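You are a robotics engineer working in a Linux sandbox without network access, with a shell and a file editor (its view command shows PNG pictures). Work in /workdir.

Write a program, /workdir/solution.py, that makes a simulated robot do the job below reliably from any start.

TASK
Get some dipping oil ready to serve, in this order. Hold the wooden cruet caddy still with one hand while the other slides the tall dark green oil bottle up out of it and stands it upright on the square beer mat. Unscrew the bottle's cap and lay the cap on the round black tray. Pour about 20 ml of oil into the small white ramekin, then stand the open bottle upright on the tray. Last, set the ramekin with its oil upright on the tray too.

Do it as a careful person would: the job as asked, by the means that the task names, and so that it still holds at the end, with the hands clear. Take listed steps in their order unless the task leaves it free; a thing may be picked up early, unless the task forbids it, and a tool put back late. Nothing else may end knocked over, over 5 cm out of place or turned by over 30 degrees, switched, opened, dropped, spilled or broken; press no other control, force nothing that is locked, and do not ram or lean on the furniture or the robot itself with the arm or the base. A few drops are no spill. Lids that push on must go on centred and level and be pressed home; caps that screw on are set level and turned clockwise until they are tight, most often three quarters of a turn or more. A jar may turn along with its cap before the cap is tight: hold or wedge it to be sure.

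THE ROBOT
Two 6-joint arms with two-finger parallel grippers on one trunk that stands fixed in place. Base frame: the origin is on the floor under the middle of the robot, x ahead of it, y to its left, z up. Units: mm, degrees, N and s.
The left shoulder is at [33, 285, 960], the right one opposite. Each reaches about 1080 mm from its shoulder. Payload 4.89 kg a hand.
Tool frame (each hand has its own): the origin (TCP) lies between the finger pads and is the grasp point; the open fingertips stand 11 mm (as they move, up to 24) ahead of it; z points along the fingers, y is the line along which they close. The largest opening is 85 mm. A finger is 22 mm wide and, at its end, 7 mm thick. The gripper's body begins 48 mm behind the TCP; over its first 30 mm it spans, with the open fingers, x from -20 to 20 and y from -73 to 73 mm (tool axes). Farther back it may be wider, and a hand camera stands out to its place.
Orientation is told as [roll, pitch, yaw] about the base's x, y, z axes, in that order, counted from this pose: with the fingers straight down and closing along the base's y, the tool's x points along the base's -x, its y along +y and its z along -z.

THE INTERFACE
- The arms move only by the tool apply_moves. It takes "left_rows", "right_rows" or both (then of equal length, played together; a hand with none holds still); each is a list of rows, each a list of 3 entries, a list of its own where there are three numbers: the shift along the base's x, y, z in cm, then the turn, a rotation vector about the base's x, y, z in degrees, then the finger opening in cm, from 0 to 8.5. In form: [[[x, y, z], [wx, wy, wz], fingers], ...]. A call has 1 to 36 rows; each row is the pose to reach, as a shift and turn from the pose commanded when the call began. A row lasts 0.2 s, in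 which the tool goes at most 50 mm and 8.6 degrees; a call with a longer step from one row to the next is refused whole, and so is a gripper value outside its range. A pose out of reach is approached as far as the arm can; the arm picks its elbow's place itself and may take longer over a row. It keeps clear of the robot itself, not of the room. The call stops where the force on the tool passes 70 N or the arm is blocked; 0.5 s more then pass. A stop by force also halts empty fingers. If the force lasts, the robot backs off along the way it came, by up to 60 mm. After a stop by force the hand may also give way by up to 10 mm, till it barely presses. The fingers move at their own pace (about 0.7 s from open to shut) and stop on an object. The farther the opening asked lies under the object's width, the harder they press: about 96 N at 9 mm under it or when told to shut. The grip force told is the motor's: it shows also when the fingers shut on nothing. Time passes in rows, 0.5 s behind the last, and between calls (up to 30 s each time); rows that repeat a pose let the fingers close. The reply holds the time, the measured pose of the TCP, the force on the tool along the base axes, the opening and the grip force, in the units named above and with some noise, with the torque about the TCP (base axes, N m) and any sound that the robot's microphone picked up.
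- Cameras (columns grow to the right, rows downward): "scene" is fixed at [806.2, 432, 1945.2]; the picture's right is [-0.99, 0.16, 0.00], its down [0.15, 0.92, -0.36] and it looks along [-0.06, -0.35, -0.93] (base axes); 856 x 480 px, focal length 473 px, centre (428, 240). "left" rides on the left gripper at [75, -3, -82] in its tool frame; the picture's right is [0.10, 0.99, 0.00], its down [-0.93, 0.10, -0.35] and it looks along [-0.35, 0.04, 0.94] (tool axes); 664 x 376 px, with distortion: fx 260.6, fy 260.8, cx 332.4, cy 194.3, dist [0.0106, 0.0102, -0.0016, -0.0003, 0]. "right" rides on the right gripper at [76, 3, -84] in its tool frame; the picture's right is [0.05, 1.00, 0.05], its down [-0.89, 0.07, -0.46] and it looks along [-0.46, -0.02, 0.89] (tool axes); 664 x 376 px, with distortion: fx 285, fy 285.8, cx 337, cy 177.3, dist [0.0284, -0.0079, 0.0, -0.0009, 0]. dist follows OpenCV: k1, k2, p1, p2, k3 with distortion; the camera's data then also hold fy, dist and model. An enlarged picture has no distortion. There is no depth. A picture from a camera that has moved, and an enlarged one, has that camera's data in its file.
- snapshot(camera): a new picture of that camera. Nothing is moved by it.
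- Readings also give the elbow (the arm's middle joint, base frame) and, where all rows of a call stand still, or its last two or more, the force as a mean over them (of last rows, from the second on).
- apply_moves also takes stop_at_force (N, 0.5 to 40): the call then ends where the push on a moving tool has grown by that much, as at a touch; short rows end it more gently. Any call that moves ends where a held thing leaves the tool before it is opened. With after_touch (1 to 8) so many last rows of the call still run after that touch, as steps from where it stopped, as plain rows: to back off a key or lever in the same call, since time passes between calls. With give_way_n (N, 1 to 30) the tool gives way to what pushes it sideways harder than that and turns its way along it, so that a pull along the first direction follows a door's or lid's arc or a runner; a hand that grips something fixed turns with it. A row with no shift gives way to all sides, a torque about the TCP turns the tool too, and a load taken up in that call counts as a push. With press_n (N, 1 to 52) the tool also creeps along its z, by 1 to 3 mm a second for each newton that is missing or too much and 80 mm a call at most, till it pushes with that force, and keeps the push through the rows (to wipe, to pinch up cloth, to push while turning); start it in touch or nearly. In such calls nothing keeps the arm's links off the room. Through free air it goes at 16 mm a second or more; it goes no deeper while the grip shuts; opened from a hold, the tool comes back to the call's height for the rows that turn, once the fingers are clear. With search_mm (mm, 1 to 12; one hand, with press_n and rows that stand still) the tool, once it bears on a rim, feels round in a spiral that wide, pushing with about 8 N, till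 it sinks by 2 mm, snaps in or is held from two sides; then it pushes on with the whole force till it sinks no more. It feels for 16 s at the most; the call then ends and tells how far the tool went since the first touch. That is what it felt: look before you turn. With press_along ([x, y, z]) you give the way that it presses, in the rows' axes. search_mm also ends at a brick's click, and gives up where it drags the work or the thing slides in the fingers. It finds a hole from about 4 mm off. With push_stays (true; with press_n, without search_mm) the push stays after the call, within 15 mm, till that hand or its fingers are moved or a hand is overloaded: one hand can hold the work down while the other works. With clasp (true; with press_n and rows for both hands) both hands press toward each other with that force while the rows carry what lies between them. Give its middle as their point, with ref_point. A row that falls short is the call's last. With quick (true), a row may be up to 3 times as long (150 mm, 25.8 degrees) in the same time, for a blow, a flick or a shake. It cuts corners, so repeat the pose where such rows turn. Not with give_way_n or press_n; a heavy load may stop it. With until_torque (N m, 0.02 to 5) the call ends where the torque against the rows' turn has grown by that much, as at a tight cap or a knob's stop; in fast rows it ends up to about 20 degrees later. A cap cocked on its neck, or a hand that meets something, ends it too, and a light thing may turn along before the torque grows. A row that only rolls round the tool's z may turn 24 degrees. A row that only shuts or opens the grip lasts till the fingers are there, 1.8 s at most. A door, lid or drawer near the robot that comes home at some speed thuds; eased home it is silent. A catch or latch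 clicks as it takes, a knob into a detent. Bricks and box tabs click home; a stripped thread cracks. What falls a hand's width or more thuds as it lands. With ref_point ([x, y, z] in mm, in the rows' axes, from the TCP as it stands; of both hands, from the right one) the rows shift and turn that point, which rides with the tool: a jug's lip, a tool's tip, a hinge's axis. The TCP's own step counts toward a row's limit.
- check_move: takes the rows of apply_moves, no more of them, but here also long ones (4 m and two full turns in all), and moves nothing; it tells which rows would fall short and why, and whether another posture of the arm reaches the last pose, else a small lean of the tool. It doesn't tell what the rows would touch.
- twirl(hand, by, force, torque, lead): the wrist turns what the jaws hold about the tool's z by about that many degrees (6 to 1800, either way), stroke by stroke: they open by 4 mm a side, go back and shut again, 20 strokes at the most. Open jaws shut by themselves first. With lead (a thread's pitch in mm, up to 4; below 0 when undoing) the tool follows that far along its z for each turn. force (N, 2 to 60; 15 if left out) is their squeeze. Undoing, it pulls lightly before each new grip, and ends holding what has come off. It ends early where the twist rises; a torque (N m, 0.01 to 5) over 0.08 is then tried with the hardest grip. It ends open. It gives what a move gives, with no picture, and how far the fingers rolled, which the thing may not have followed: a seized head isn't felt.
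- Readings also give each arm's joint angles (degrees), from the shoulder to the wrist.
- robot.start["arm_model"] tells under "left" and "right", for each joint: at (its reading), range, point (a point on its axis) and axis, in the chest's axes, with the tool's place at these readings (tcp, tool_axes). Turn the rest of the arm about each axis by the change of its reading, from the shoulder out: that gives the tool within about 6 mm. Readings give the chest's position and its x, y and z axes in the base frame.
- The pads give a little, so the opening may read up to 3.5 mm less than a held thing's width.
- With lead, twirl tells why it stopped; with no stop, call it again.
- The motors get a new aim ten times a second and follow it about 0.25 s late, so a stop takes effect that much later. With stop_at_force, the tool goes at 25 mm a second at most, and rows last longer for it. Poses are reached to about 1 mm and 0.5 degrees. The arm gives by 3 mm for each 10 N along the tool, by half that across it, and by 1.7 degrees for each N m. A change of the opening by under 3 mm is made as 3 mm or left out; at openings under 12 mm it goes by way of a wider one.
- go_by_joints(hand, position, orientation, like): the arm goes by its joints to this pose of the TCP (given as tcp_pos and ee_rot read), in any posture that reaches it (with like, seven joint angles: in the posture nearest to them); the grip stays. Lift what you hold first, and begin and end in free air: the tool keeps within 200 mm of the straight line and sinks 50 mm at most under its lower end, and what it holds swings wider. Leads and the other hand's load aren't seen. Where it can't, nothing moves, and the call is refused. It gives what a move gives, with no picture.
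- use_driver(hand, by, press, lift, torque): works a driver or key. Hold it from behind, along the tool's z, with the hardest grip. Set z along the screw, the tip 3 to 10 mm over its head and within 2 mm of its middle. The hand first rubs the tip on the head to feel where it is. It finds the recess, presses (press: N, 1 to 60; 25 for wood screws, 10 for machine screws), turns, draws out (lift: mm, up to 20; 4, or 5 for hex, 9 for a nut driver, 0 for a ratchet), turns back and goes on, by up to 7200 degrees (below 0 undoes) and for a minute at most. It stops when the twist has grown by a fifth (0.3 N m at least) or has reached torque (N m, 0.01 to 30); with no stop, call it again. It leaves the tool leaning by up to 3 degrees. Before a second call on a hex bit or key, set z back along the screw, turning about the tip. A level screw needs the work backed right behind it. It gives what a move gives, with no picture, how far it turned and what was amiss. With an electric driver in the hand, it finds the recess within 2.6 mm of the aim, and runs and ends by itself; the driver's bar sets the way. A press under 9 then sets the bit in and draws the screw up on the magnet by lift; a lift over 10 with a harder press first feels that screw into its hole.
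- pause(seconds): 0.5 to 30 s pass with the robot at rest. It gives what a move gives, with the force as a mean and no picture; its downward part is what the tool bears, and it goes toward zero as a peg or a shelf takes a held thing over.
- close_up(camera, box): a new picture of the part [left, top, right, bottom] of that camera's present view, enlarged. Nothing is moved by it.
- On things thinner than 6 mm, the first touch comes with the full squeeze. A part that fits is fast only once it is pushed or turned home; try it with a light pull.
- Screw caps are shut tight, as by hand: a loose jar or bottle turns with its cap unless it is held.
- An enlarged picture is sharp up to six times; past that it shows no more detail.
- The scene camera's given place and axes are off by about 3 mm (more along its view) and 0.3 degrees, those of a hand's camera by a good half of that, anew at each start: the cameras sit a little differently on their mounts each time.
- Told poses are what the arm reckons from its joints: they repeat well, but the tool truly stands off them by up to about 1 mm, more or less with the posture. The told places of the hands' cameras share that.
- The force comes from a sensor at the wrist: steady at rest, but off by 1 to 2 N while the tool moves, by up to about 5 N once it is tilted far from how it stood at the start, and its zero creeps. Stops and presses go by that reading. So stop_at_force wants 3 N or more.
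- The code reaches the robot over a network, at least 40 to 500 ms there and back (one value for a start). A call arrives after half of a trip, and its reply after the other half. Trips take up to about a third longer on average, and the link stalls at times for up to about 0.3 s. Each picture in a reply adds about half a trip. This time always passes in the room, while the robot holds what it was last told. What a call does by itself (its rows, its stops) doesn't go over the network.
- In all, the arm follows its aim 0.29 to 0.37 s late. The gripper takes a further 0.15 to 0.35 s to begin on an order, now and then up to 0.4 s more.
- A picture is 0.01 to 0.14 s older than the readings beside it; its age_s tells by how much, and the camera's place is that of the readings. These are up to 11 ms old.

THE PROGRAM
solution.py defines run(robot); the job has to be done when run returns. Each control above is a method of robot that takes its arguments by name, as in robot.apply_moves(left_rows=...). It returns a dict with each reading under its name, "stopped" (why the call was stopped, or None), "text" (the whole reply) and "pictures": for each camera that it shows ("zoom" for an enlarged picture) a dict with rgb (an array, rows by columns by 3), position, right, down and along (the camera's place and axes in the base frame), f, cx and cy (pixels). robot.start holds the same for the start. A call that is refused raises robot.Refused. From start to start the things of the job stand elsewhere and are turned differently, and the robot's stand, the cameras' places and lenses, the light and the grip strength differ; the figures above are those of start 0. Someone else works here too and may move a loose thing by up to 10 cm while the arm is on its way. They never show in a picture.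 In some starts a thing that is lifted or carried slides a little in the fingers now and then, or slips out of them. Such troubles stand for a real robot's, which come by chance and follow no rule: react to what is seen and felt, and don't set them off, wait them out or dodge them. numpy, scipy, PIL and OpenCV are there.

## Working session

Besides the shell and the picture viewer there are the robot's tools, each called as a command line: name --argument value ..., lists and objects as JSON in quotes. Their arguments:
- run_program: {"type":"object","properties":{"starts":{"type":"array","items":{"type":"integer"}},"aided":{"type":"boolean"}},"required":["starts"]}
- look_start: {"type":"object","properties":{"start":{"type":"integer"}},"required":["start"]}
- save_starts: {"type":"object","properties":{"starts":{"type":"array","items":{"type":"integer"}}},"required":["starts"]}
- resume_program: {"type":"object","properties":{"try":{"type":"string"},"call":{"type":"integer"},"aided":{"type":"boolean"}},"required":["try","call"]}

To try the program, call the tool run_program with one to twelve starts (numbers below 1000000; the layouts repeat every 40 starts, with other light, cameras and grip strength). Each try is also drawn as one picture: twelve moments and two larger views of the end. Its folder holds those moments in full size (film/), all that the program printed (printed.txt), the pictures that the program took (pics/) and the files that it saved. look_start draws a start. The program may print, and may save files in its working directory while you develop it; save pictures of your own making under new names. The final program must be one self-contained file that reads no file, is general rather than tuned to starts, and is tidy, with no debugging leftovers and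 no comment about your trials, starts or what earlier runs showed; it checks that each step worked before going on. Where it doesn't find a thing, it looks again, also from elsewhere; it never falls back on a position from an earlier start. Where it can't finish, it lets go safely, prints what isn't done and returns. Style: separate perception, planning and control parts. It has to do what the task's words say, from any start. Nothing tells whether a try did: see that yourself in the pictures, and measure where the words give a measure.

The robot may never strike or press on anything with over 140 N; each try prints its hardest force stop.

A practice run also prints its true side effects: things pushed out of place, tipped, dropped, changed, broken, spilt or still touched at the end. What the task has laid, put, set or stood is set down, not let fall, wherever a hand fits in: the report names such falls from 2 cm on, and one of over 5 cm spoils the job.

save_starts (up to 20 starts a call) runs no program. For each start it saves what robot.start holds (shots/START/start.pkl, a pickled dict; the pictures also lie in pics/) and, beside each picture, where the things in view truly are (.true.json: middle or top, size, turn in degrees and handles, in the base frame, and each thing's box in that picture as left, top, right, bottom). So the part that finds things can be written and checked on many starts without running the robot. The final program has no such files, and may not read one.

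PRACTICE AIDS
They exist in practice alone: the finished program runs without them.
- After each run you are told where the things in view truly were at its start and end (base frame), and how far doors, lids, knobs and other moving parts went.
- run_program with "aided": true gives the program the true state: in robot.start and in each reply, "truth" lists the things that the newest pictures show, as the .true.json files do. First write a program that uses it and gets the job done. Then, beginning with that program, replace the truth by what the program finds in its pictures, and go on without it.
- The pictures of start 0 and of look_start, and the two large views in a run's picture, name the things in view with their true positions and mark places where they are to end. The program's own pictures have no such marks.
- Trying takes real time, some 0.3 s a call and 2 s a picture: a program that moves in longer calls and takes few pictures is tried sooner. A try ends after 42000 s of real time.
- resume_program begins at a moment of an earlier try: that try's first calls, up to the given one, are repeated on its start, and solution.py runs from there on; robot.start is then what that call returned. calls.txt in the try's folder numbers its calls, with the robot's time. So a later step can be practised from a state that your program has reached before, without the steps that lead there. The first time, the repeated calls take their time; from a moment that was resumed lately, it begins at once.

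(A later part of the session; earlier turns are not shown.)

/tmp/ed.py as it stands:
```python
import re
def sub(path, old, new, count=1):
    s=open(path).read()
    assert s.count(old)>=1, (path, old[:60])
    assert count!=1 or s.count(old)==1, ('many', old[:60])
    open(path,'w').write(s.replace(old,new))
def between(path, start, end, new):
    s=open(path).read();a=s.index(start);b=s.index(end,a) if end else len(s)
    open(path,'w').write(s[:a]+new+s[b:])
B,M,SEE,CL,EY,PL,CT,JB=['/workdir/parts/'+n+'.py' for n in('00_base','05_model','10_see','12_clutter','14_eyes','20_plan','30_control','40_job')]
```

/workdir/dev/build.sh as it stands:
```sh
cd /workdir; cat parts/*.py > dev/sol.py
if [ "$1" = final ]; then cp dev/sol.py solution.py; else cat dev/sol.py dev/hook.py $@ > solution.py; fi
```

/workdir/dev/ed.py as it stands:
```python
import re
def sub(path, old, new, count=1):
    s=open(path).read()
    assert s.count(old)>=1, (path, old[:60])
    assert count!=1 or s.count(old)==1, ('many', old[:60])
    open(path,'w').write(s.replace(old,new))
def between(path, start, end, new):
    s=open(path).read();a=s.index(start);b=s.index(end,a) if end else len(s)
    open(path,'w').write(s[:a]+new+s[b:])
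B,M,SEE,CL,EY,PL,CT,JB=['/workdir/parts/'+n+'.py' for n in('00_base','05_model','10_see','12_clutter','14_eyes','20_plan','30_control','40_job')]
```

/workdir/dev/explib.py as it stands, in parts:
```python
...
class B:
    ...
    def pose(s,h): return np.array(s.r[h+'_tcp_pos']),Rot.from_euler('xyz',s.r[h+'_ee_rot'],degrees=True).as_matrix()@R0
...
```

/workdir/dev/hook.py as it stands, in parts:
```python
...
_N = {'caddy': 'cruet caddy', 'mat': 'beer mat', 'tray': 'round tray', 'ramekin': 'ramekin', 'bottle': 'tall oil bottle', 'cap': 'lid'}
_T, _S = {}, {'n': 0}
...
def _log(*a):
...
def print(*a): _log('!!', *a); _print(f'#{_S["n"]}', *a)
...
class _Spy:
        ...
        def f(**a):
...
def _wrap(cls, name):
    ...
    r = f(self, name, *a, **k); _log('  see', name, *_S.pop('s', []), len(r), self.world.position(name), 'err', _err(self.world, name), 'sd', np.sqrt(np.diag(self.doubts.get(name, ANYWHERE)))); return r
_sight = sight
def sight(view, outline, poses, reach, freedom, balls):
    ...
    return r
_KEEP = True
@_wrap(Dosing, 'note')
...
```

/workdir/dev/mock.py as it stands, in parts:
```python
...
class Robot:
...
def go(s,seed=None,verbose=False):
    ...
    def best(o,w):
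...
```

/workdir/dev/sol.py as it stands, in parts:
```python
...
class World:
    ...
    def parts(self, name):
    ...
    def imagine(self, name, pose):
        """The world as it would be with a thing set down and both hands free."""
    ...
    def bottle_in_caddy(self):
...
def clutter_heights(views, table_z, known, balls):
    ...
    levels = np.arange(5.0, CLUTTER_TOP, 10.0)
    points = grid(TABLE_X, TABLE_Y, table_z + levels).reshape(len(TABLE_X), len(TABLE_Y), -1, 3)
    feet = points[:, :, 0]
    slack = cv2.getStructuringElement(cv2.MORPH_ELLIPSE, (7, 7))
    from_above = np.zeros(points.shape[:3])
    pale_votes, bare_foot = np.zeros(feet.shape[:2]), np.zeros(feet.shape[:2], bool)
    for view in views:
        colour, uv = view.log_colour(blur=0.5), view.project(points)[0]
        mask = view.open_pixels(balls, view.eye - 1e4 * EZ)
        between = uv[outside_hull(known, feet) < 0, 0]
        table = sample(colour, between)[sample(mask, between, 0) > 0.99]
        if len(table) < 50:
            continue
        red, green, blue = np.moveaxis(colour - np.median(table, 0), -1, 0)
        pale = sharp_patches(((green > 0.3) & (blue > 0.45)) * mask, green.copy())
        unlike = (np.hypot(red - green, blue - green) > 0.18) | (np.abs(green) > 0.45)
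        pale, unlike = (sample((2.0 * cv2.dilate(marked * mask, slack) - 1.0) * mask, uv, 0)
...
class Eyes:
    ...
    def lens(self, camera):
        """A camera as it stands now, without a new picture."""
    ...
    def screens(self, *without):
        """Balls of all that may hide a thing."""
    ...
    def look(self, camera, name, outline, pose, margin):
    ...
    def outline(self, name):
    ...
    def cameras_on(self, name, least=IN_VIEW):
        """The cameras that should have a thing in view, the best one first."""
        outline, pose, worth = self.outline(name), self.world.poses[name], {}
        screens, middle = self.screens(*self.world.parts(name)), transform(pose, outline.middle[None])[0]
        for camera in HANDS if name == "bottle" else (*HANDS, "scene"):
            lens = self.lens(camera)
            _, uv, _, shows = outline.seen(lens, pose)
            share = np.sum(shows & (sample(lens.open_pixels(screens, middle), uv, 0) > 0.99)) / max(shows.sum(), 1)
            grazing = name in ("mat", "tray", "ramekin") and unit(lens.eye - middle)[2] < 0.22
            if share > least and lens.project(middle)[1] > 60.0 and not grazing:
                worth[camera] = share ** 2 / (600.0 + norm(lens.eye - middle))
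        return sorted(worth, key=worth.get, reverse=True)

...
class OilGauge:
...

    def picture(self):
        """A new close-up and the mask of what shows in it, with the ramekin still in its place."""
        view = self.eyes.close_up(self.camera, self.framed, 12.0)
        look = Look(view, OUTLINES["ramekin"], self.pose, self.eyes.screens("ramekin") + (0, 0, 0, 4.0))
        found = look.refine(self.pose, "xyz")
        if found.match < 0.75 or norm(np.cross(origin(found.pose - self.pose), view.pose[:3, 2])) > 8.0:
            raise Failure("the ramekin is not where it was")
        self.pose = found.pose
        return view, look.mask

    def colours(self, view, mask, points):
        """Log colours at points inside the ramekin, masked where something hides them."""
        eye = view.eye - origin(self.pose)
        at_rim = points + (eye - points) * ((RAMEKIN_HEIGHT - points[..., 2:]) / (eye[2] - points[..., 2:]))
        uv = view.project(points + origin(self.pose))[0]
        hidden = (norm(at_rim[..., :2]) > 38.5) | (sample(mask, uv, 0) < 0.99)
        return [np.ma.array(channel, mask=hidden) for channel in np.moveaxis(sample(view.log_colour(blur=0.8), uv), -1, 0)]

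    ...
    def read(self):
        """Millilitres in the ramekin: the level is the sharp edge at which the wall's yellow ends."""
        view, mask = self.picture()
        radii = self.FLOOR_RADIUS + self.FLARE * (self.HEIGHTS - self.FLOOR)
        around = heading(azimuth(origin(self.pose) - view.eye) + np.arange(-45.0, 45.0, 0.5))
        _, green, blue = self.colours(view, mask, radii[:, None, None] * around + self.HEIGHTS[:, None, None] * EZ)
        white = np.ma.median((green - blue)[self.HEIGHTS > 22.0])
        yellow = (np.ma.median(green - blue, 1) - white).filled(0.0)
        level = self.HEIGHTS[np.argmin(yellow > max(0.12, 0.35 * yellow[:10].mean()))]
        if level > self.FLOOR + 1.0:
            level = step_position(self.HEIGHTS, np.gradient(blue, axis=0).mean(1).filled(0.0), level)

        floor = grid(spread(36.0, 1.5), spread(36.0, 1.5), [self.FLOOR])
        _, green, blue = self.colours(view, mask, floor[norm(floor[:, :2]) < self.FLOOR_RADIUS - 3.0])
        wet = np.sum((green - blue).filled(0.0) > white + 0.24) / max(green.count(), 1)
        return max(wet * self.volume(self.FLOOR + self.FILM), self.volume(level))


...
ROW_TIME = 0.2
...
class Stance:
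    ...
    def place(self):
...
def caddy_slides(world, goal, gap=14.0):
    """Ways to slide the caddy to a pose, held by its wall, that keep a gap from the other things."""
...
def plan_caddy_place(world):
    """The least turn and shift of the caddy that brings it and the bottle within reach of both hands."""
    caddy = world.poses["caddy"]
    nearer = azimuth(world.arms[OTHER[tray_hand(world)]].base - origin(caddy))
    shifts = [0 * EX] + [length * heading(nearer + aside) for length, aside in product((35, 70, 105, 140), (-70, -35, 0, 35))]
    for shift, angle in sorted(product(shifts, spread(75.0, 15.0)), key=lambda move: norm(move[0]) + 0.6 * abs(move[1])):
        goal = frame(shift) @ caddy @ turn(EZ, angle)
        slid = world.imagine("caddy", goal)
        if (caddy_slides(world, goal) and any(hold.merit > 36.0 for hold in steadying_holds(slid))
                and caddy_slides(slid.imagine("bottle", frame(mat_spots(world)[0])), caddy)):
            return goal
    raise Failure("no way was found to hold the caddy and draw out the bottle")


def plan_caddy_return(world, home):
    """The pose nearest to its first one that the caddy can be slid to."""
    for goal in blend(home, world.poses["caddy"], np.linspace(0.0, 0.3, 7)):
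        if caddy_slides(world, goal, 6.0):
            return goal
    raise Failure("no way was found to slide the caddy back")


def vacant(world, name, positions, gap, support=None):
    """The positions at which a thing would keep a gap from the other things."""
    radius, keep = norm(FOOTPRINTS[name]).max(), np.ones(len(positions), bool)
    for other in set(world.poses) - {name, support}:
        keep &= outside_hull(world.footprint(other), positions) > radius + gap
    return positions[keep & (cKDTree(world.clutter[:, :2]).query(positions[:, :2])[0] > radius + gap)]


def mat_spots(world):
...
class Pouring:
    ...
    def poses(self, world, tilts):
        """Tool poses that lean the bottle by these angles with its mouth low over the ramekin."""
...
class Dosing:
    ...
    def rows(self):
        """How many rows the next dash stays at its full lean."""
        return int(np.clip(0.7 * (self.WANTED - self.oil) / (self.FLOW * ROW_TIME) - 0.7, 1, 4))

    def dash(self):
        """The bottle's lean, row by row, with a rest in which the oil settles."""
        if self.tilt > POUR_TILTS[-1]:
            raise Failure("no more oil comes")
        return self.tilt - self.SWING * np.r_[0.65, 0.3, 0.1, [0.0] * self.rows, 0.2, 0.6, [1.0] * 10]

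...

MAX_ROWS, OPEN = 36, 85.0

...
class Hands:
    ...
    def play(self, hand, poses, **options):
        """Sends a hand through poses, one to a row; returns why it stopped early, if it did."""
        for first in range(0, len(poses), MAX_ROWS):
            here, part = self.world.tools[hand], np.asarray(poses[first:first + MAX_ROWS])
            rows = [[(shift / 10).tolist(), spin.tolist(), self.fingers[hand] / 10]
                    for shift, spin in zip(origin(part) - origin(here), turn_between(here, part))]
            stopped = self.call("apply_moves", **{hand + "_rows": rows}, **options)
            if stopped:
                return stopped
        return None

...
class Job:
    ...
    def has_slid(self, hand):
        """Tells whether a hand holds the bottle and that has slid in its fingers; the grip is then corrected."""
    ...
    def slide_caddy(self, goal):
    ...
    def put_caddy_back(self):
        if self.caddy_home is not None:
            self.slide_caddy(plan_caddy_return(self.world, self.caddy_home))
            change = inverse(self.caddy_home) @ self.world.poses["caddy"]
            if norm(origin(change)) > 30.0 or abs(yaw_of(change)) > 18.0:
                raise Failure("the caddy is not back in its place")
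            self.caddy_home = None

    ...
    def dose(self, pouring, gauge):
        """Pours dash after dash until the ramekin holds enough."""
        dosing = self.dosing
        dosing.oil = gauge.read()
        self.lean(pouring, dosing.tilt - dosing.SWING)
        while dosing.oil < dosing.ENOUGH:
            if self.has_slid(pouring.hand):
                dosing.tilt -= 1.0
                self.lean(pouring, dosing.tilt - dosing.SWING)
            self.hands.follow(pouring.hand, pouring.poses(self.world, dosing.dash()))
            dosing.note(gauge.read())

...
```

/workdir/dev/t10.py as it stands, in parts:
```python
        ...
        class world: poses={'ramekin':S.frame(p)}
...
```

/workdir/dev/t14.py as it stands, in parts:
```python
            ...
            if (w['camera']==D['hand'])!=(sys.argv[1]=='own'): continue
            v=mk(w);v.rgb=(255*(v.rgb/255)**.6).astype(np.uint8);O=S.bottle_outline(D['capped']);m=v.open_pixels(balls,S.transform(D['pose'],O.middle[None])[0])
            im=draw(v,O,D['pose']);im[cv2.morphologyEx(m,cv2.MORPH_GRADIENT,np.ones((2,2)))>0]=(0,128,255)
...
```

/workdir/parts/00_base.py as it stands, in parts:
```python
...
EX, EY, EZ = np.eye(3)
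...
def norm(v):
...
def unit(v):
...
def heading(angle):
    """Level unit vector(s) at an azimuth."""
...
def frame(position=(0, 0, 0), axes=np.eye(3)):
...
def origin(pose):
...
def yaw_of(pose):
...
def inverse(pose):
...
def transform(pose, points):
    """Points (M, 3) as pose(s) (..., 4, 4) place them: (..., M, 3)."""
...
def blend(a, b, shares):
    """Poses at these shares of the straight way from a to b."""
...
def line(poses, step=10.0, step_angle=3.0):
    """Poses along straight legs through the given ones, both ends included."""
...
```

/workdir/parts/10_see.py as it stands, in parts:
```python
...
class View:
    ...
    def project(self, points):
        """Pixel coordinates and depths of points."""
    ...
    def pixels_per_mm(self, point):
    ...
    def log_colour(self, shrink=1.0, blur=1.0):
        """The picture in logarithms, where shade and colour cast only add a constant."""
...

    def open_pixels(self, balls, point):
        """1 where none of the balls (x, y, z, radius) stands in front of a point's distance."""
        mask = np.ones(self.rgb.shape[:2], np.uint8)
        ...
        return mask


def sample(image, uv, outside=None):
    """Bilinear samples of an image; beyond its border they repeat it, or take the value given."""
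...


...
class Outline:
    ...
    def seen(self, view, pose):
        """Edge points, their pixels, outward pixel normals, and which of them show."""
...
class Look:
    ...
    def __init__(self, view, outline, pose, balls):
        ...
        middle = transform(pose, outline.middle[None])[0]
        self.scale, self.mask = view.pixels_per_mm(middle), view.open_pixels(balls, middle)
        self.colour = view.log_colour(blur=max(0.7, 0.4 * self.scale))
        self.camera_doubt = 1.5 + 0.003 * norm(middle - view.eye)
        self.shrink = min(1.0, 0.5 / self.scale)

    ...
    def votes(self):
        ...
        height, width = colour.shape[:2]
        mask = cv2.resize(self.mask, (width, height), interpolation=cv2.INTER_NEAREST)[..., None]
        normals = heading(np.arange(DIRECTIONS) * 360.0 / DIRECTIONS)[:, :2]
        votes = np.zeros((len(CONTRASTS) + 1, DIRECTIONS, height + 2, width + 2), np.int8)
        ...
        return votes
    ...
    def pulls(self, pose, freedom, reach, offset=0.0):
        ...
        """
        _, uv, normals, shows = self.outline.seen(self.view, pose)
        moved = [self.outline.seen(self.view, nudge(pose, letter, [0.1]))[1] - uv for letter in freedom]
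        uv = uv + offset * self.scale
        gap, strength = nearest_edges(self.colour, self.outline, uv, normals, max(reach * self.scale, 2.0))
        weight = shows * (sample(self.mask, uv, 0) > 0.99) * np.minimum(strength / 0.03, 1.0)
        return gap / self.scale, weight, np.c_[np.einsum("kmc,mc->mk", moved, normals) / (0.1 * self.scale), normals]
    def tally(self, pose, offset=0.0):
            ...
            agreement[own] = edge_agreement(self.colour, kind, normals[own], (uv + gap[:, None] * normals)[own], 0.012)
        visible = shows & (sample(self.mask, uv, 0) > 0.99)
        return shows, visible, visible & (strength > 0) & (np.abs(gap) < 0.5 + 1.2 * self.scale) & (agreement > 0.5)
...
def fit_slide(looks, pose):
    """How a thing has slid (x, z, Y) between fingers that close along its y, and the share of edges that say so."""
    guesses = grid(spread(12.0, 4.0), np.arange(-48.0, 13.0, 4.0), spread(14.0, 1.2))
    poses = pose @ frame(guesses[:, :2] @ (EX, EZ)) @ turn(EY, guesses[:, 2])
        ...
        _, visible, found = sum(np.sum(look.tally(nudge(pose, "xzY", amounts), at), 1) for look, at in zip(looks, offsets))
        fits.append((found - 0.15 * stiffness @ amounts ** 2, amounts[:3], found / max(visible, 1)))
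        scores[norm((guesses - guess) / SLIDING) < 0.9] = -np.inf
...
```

View /tmp/a.png

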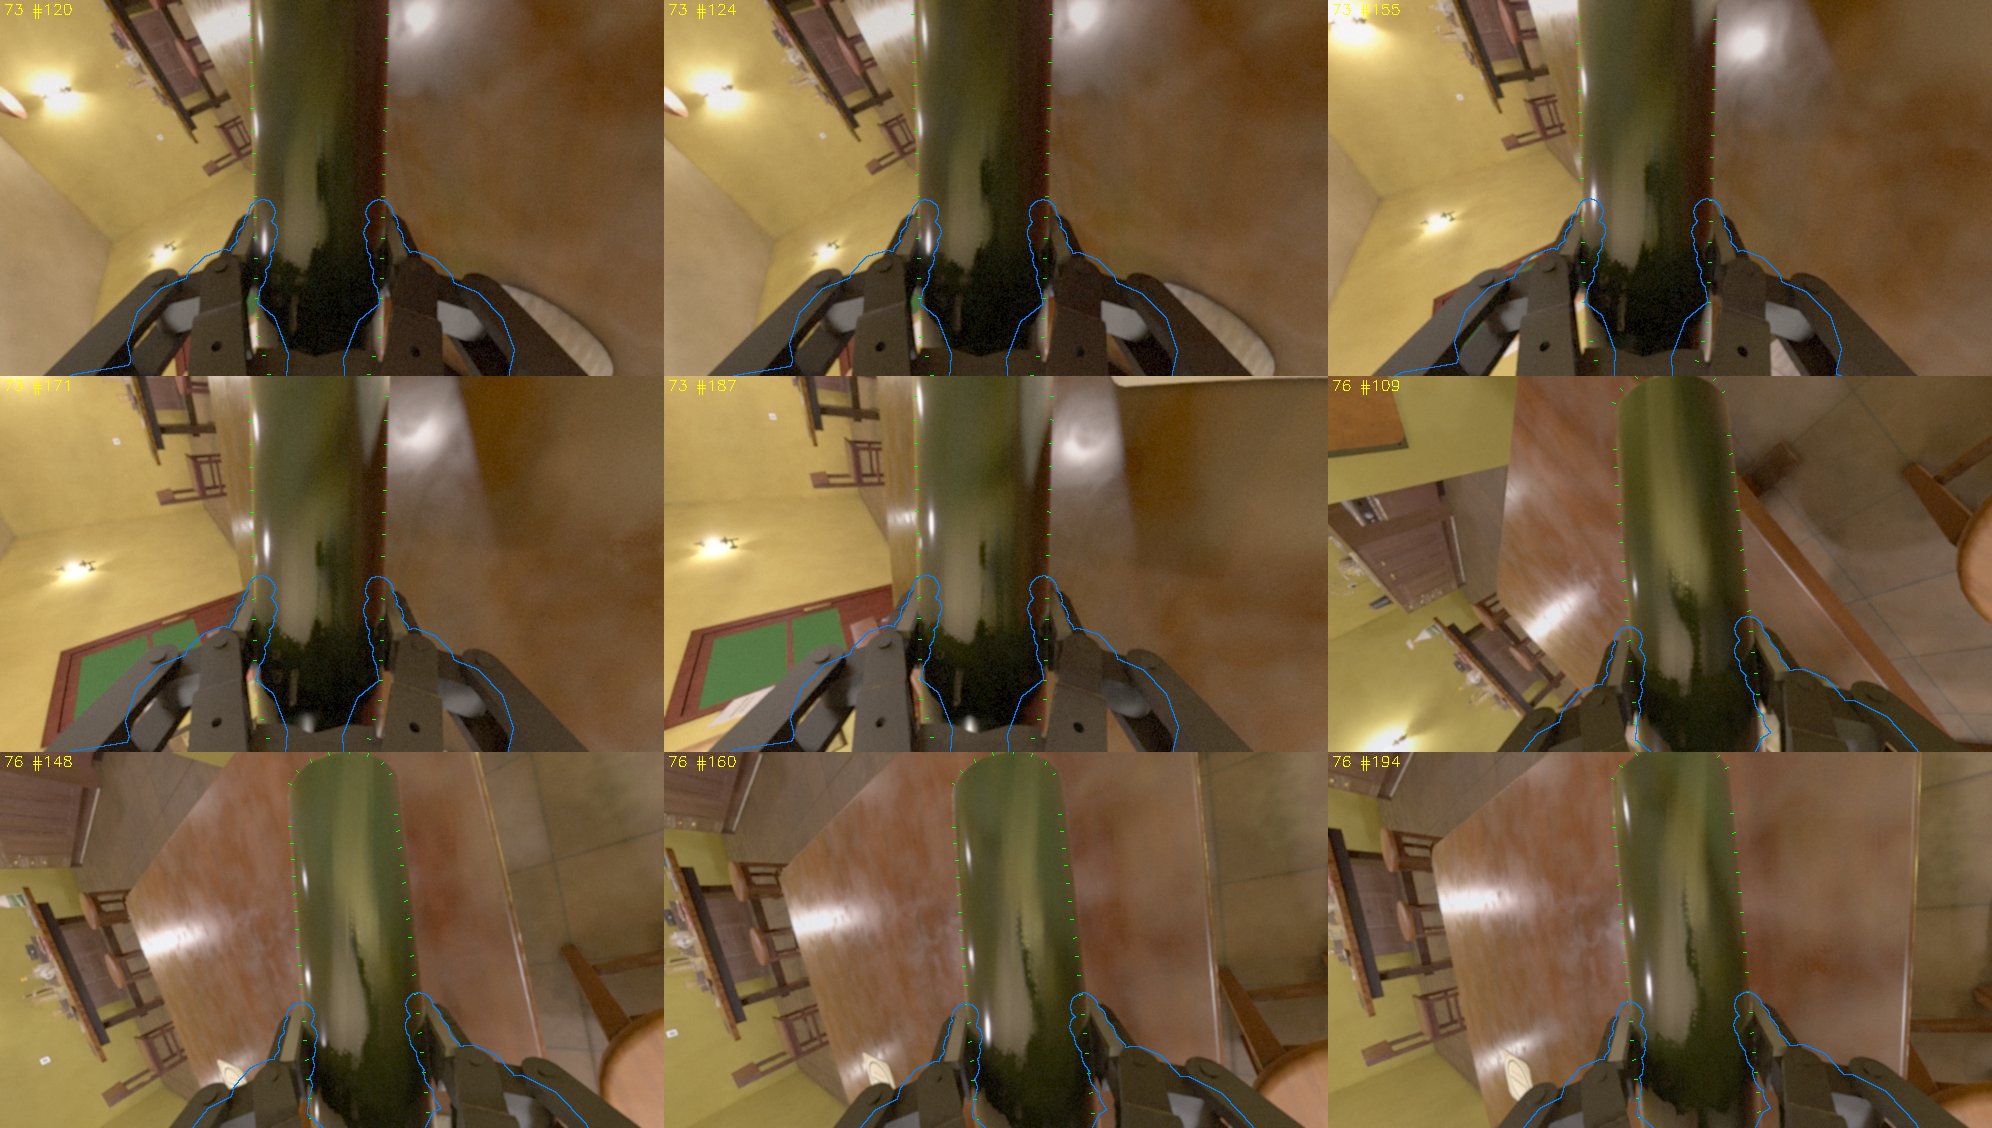

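```bash
cd /workdir && for k in 0.3 0.5; do sed "s/fits.append((found - 0.15/fits.append((found - $k * visible - 0.15/" parts/10_see.py > /tmp/x.py; cat parts/0*.py /tmp/x.py parts/1[2-9]*.py parts/[2-4]*.py > dev/sol.py;  python dev/t15.py runs/015_start*/slide*.pkl -q; done;  python dev/t14.py other runs/015_start73/slide1{20,24}.pkl runs/015_start76/slide109.pkl runs/015_start54/slide0{33,39}.pkl runs/015_start76/slide135.pkl
```

```text
54/slide039 2 0.4s [  2.5   0.6 -11.3] m0.38 mv50.3 err before [ 27.2 -34.7] -12.4 after [  0.5 -37.8] -1.1
73/slide120 2 0.5s [ -2.0 -11.9  -0.3] m0.73 mv12.3 err before [-0.6 -2.9]  0.2 after [ 1.6  9.0]  0.1
73/slide124 2 0.4s [ -1.7 -21.0  -0.2] m0.69 mv21.1 err before [-0.1 -3.2] -0.0 after [  1.8  17.8] -0.1
73/slide159 2 0.5s [-0.4  5.6  0.8] m0.59 mv 6.1 err before [ 0.8  4.6]  0.2 after [ 0.8 -1.0]  0.6
76/slide135 2 0.4s [-2.9  6.3  2.1] m0.59 mv 9.8 err before [-6.6  7.6] -0.1 after [-4.9  1.1]  1.5
rms [ 1.6  5.8  0.4] match 0.768
54/slide039 2 0.4s [  2.5   0.6 -11.3] m0.38 mv50.3 err before [ 27.2 -34.7] -12.4 after [  0.5 -37.8] -1.1
73/slide120 2 0.4s [ -2.0 -11.9  -0.3] m0.73 mv12.3 err before [-0.6 -2.9]  0.2 after [ 1.6  9.0]  0.1
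73/slide124 2 0.4s [ -1.7 -21.0  -0.2] m0.69 mv21.1 err before [-0.1 -3.2] -0.0 after [  1.8  17.8] -0.1
73/slide159 2 0.4s [-0.4  5.6  0.8] m0.59 mv 6.1 err before [ 0.8  4.6]  0.2 after [ 0.8 -1.0]  0.6
76/slide135 2 0.4s [-2.9  6.3  2.1] m0.59 mv 9.8 err before [-6.6  7.6] -0.1 after [-4.9  1.1]  1.5
rms [ 1.6  5.8  0.4] match 0.768
```

View /tmp/a.png

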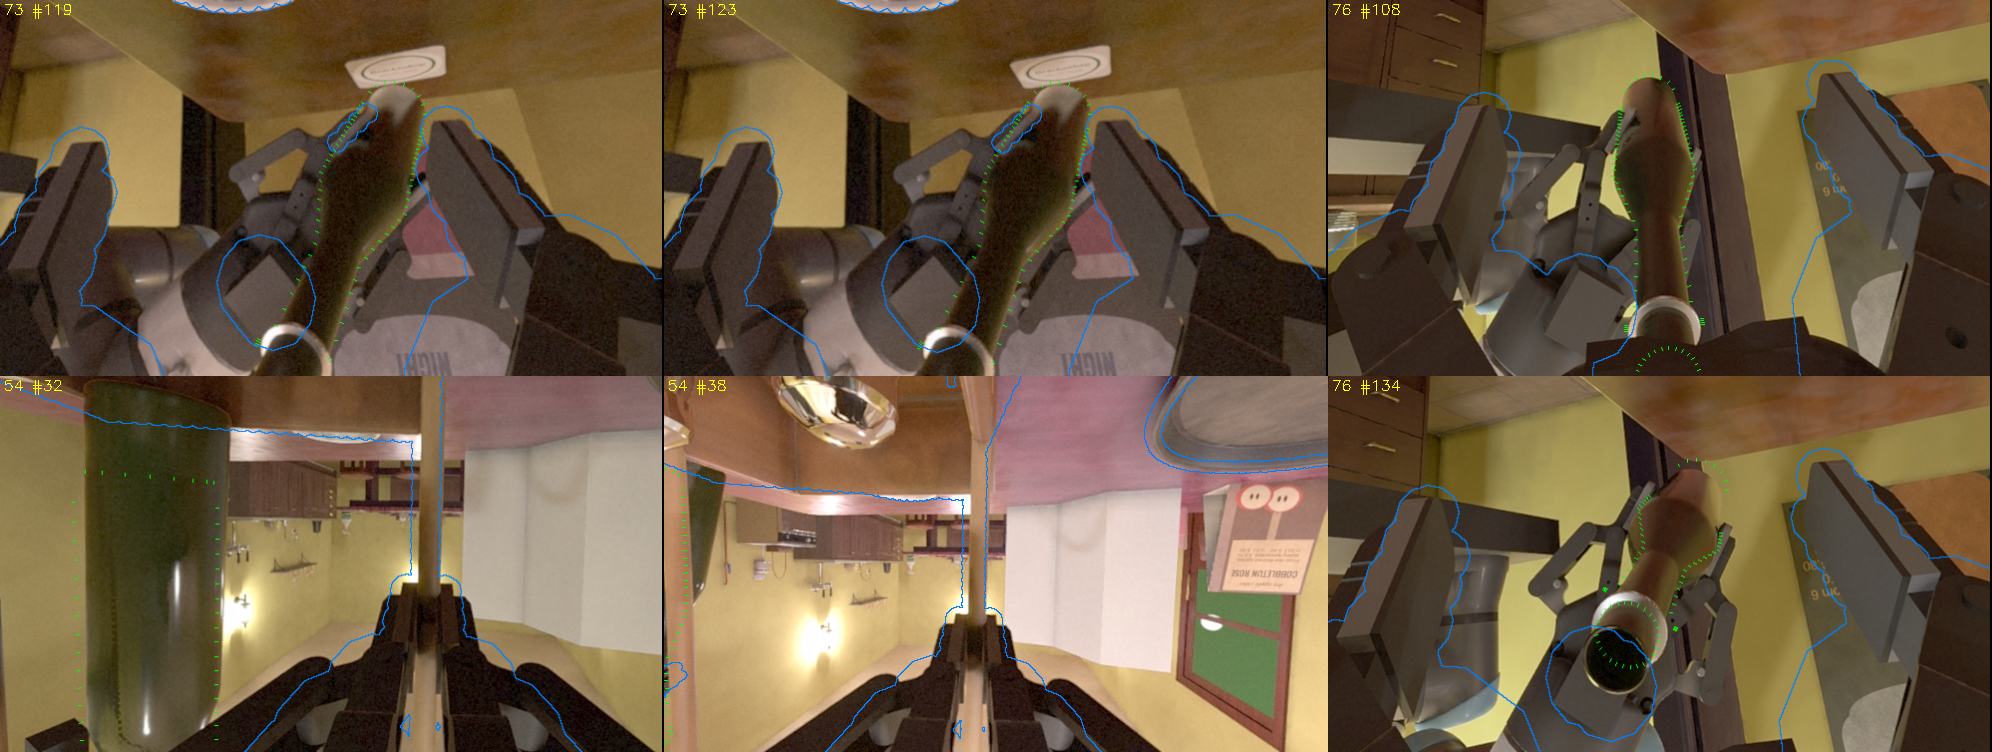

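```bash
cd /workdir && python - <<'E'
import sys;sys.path.insert(0,'dev')
from ed import *
between(SEE,'    def open_pixels(','def sample(','''    def nearness(self, balls):
        """For each pixel, 1 / the distance of the nearest of the balls (x, y, z, radius) that it shows."""
        image = np.zeros(self.rgb.shape[:2], np.float32)
        balls = balls[self.project(balls[:, :3])[1] > balls[:, 3] + 5.0]
        sight, distances = unit(balls[:, :3] - self.eye), norm(balls[:, :3] - self.eye)
        across = unit(np.cross(sight, self.pose[:3, 1]))
        circle = heading(np.arange(0, 360, 30))[:, :2] @ np.stack([across, np.cross(sight, across)], 1)
        corners = np.clip(self.project(balls[:, None, :3] + balls[:, None, 3:] * circle)[0], -2e4, 2e4)
        for index in np.argsort(-distances):
            cv2.fillConvexPoly(image, corners[index].round().astype(np.int32), 1 / distances[index])
        return cv2.dilate(image, np.ones((3, 3), np.uint8))

    def shows(self, points, nearness):
        """Which of the points are in the picture, with nothing nearer in front of them."""
        return sample(nearness, self.project(points)[0], 1) * (norm(points - self.eye) + 20.0) < 1


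''')
sub(SEE,'''        self.scale, self.mask = view.pixels_per_mm(middle), view.open_pixels(balls, middle)
        self.colour = view.log_colour(blur=max(0.7, 0.4 * self.scale))
        self.camera_doubt = 1.5 + 0.003 * norm(middle - view.eye)
''','''        self.distance, self.scale = norm(middle - view.eye), view.pixels_per_mm(middle)
        self.colour, self.nearness = view.log_colour(blur=max(0.7, 0.4 * self.scale)), view.nearness(balls)
        self.camera_doubt = 1.5 + 0.003 * self.distance
''')
sub(SEE,'''        mask = cv2.resize(self.mask, (width, height), interpolation=cv2.INTER_NEAREST)[..., None]
''','''        mask = cv2.resize(self.nearness, (width, height), interpolation=cv2.INTER_NEAREST)[..., None] * self.distance < 1
''')
sub(SEE,'''        _, uv, normals, shows = self.outline.seen(self.view, pose)
        moved''','''        points, uv, normals, shows = self.outline.seen(self.view, pose)
        moved''')
sub(SEE,'weight = shows * (sample(self.mask, uv, 0) > 0.99) *','weight = shows * self.view.shows(points, self.nearness) *')
sub(SEE,'''        _, uv, normals, shows = self.outline.seen(self.view, pose)
        uv = uv''','''        points, uv, normals, shows = self.outline.seen(self.view, pose)
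        uv = uv''')
sub(SEE,'visible = shows & (sample(self.mask, uv, 0) > 0.99)','visible = shows & self.view.shows(points, self.nearness)')
sub(SEE,'fits.append((found - 0.15','fits.append((found - 0.3 * visible - 0.15')
sub(SEE,'np.arange(-48.0, 13.0, 4.0)','np.arange(-48.0, 21.0, 4.0)')
sub(CL,'mask = view.open_pixels(balls, view.eye - 1e4 * EZ)','mask = np.uint8(view.nearness(balls) == 0)')
sub(EY,'''            _, uv, _, shows = outline.seen(lens, pose)
            share = np.sum(shows & (sample(lens.open_pixels(screens, middle), uv, 0) > 0.99)) / max(shows.sum(), 1)
''','''            points, _, _, shows = outline.seen(lens, pose)
            share = np.sum(shows & lens.shows(points, lens.nearness(screens))) / max(shows.sum(), 1)
''')
sub(EY,'''        """A new close-up and the mask of what shows in it, with the ramekin still in its place."""''','''        """A new look at the ramekin, which has to be still in its place."""''')
sub(EY,'    def picture(self):','    def look(self):')
sub(EY,'        return view, look.mask\n','        return look\n')
sub(EY,'''    def colours(self, view, mask, points):
        """Log colours at points inside the ramekin, masked where something hides them."""
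        eye = view.eye - origin(self.pose)
''','''    def colours(self, look, points):
        """Log colours at points inside the ramekin, masked where something hides them."""
        view, eye = look.view, look.view.eye - origin(self.pose)
''')
sub(EY,'(sample(mask, uv, 0) < 0.99)\n','~view.shows(points + origin(self.pose), look.nearness)\n')
sub(EY,'view, mask = self.picture()','look = self.look()')
sub(EY,'origin(self.pose) - view.eye) + np','origin(self.pose) - look.view.eye) + np')
sub(EY,'self.colours(view, mask, ','self.colours(look, ',2)
sub('/workdir/dev/t14.py',"m=v.open_pixels(balls,S.transform(D['pose'],O.middle[None])[0])","m=np.uint8(v.nearness(balls)>0)")
E
sh dev/build.sh && python dev/t15.py runs/015_start*/slide*.pkl -q; python dev/replay.py runs/013_start{43,44,46,49,51,54,62,64,69,73,76} | cut -c1-200
```

```text
54/slide039 2 0.5s [ 4.8 -1.3 -9.9] m0.43 mv46.6 err before [ 27.2 -34.7] -12.4 after [  1.5 -35.5] -2.5
73/slide120 2 0.4s [ -1.7 -25.7   0.1] m0.67 mv25.8 err before [-0.6 -2.9]  0.2 after [  1.0  22.8]  0.3
73/slide124 2 0.4s [ -1.5 -26.6  -0.1] m0.63 mv26.7 err before [-0.1 -3.2] -0.0 after [  1.6  23.4] -0.1
73/slide155 2 0.4s [-2.6 -3.0 -0.7] m0.74 mv 5.8 err before [-0.3  4.3]  0.3 after [ 2.8  7.2] -0.1
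73/slide159 2 0.4s [-2.5 -3.5 -0.8] m0.68 mv 6.3 err before [ 0.8  4.6]  0.2 after [ 3.8  8.1] -0.2
73/slide163 2 0.4s [-0.8  2.1  0.2] m0.58 mv 2.5 err before [ 1.1  4.8] -0.6 after [ 1.8  2.7] -0.5
73/slide175 2 0.4s [-1.1  2.5  0.3] m0.60 mv 3.0 err before [ 0.6  4.7]  0.3 after [ 1.5  2.2]  0.4
76/slide135 2 0.5s [-2.5  5.6  1.9] m0.55 mv 8.7 err before [-6.6  7.6] -0.1 after [-5.2  1.9]  1.4
rms [ 1.7  6.7  0.5] match 0.773Traceback (most recent call last):
  File "/workdir/dev/replay.py", line 3, in <module>
    from mock import *
  File "/workdir/dev/mock.py", line 6, in <module>
    S.time.sleep=lambda t:None
    ^^^^^^
AttributeError: module 'sol' has no attribute 'time'
```

```bash
cd /workdir && sed -i '/^S.time.sleep/d' dev/mock.py && python - <<'E'
import sys;sys.path.insert(0,'dev')
from ed import *
# hook
between('/workdir/dev/hook.py','_sight = sight','_KEEP = True','''@_wrap(Eyes, 'look')
def _(f, self, camera, name, *a):
    r = f(self, camera, name, *a)
    if 'b' in _S: _S['b'].append((_S['n'], vars(r.view), self.screens(*self.world.parts(name))))
    return r
_fit_slide = fit_slide
def fit_slide(*a):
    r = _S['fit'] = _fit_slide(*a); return r
@_wrap(Eyes, 'bottle_slide')
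def _(f, self, hand, *a):
    W = self.world; _S['b'] = []; r = f(self, hand, *a); b = _S.pop('b'); T = _T.get(_N['bottle']); Lid = _T.get('lid'); a, m = _S.pop('fit', (None, 0))
    _log('  slide', hand[0], *[f'{w["camera"][0]}#{n}' for n, w, _ in b], a, f'{m:.2f}', 'SLID' if r is not None else '')
    if r is not None: print('slid', a)
    if _KEEP and (r is not None or m < .56): pickle.dump(dict(hand=hand, views=b, pose=W.poses['bottle'], grip=W.held[hand][1], capped=W.capped, lowest=110.0 * W.bottle_in_caddy(), truth=T, lid=Lid), open(f'slide{_S["n"]:03d}.pkl', 'wb'))
    return r
''')
# (a)
sub(PL,'''                and caddy_slides(slid.imagine("bottle", frame(mat_spots(world)[0])), caddy)):''','''                and caddy_returns(slid.imagine("bottle", frame(mat_spots(world)[0])), caddy)):''')
between(PL,'def plan_caddy_return','def vacant','''def caddy_returns(world, home):
    """Ways to slide the caddy back, as near to its first pose as it will go."""
    goals = blend(home, world.poses["caddy"], np.linspace(0.0, 0.3, 7))
    return next(filter(None, (caddy_slides(world, goal, 6.0) for goal in goals if in_place(goal, home))), [])


def in_place(pose, home):
    change = inverse(home) @ pose
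    return norm(origin(change)) < 30.0 and abs(yaw_of(change)) < 18.0


''')
sub(JB,'''            self.slide_caddy(plan_caddy_return(self.world, self.caddy_home))
            change = inverse(self.caddy_home) @ self.world.poses["caddy"]
            if norm(origin(change)) > 30.0 or abs(yaw_of(change)) > 18.0:
''','''            way = best(caddy_returns(self.world, self.caddy_home), "slide the caddy back")
            self.slide_caddy(way.path[-1] @ inverse(way.grip.pose))
            if not in_place(self.world.poses["caddy"], self.caddy_home, 1.5):
''')
sub(PL,'''def in_place(pose, home):
    change = inverse(home) @ pose
    return norm(origin(change)) < 30.0 and abs(yaw_of(change)) < 18.0
''','''def in_place(pose, home, slack=1.0):
    change = inverse(home) @ pose
    return norm(origin(change)) < 25.0 * slack and abs(yaw_of(change)) < 15.0 * slack
''')
# (b)
sub(CT,'MAX_ROWS, OPEN = 36, 85.0','MAX_ROWS, ROW_SHIFT, ROW_TURN, OPEN = 36, 48.0, 8.2, 85.0')
sub(CT,'''        for first in range(0, len(poses), MAX_ROWS):
            here, part = self.world.tools[hand], np.asarray(poses[first:first + MAX_ROWS])
''','''        poses = line([self.world.tools[hand], *poses], ROW_SHIFT, ROW_TURN)[1:]
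        for first in range(0, len(poses), MAX_ROWS):
            here, part = self.world.tools[hand], poses[first:first + MAX_ROWS]
''')
# (c)
sub(PL,'return int(np.clip(0.7 * (self.WANTED - self.oil) / (self.FLOW * ROW_TIME) - 0.7, 1, 4))','return int(np.clip((self.WANTED - self.oil) / 6.0, 1, 3))')
sub(PL,'np.r_[0.65, 0.3, 0.1, [0.0] * self.rows, 0.2, 0.6, [1.0] * 10]','np.r_[1.0, 0.6, 0.15, [0.0] * self.rows, 0.5, [1.0] * 10]')
sub(JB,'if self.has_slid(pouring.hand):\n                dosing','if dosing.tilt > 76.0 and self.has_slid(pouring.hand):\n                dosing')
E
sh dev/build.sh; python dev/replay.py runs/013_start{43,44,46,49,51,54,62,64,69,73,76} | cut -c1-200; grep -h '^  dash' runs/015_start73/log.txt | tr '\n' ';'; echo; grep -h '^  dash' runs/015_start76/log.txt | tr '\n' ';'
```

```text
  dash 67.00 x4 -> 0.0;  dash 71.92 x4 -> 0.0;  dash 77.09 x4 -> 0.0;  dash 80.34 x4 -> 0.0;  dash 82.24 x4 -> 0.0;  dash 83.56 x4 -> 0.0;  dash 84.66 x4 -> 0.0;  dash 85.76 x4 -> 0.0;  dash 86.86 x4 -> 0.0;  dash 87.96 x4 -> 0.0;  dash 89.06 x4 -> 0.0;  dash 90.16 x4 -> 0.0;  dash 91.26 x4 -> 5.0;  dash 91.44 x4 -> 7.0;  dash 91.77 x4 -> 12.7;  dash 91.90 x4 -> 20.5;
  dash 67.00 x4 -> 0.0;  dash 72.92 x4 -> 0.0;  dash 76.93 x4 -> 0.0;  dash 80.25 x4 -> 0.0;  dash 82.17 x4 -> 0.0;  dash 83.52 x4 -> 0.0;  dash 84.62 x4 -> 0.0;  dash 85.72 x4 -> 0.0;  dash 86.82 x4 -> 0.0;  dash 87.92 x4 -> 0.0;  dash 88.02 x4 -> 0.0;  dash 89.12 x4 -> 0.0;  dash 89.22 x4 -> 0.0;  dash 90.32 x4 -> 0.0;  dash 91.42 x4 -> 0.8;  dash 91.83 x4 -> 7.2;  dash 91.92 x4 -> 28.9;Traceback (most recent call last):
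  File "/workdir/dev/replay.py", line 6, in <module>
    s=int(run.split('start')[1]);d,T=load(s);R=Robot(d);it=iter(pics(run).values())
                                                                ~~~~^^^^^
  File "/workdir/dev/picof.py", line 4, in pics
    calls=[l.split() for l in open(f'/workdir/runs/{run}/calls.txt')]
                              ~~~~^^^^^^^^^^^^^^^^^^^^^^^^^^^^^^^^^^
FileNotFoundError: [Errno 2] No such file or directory: '/workdir/runs/runs/013_start43/calls.txt'
```

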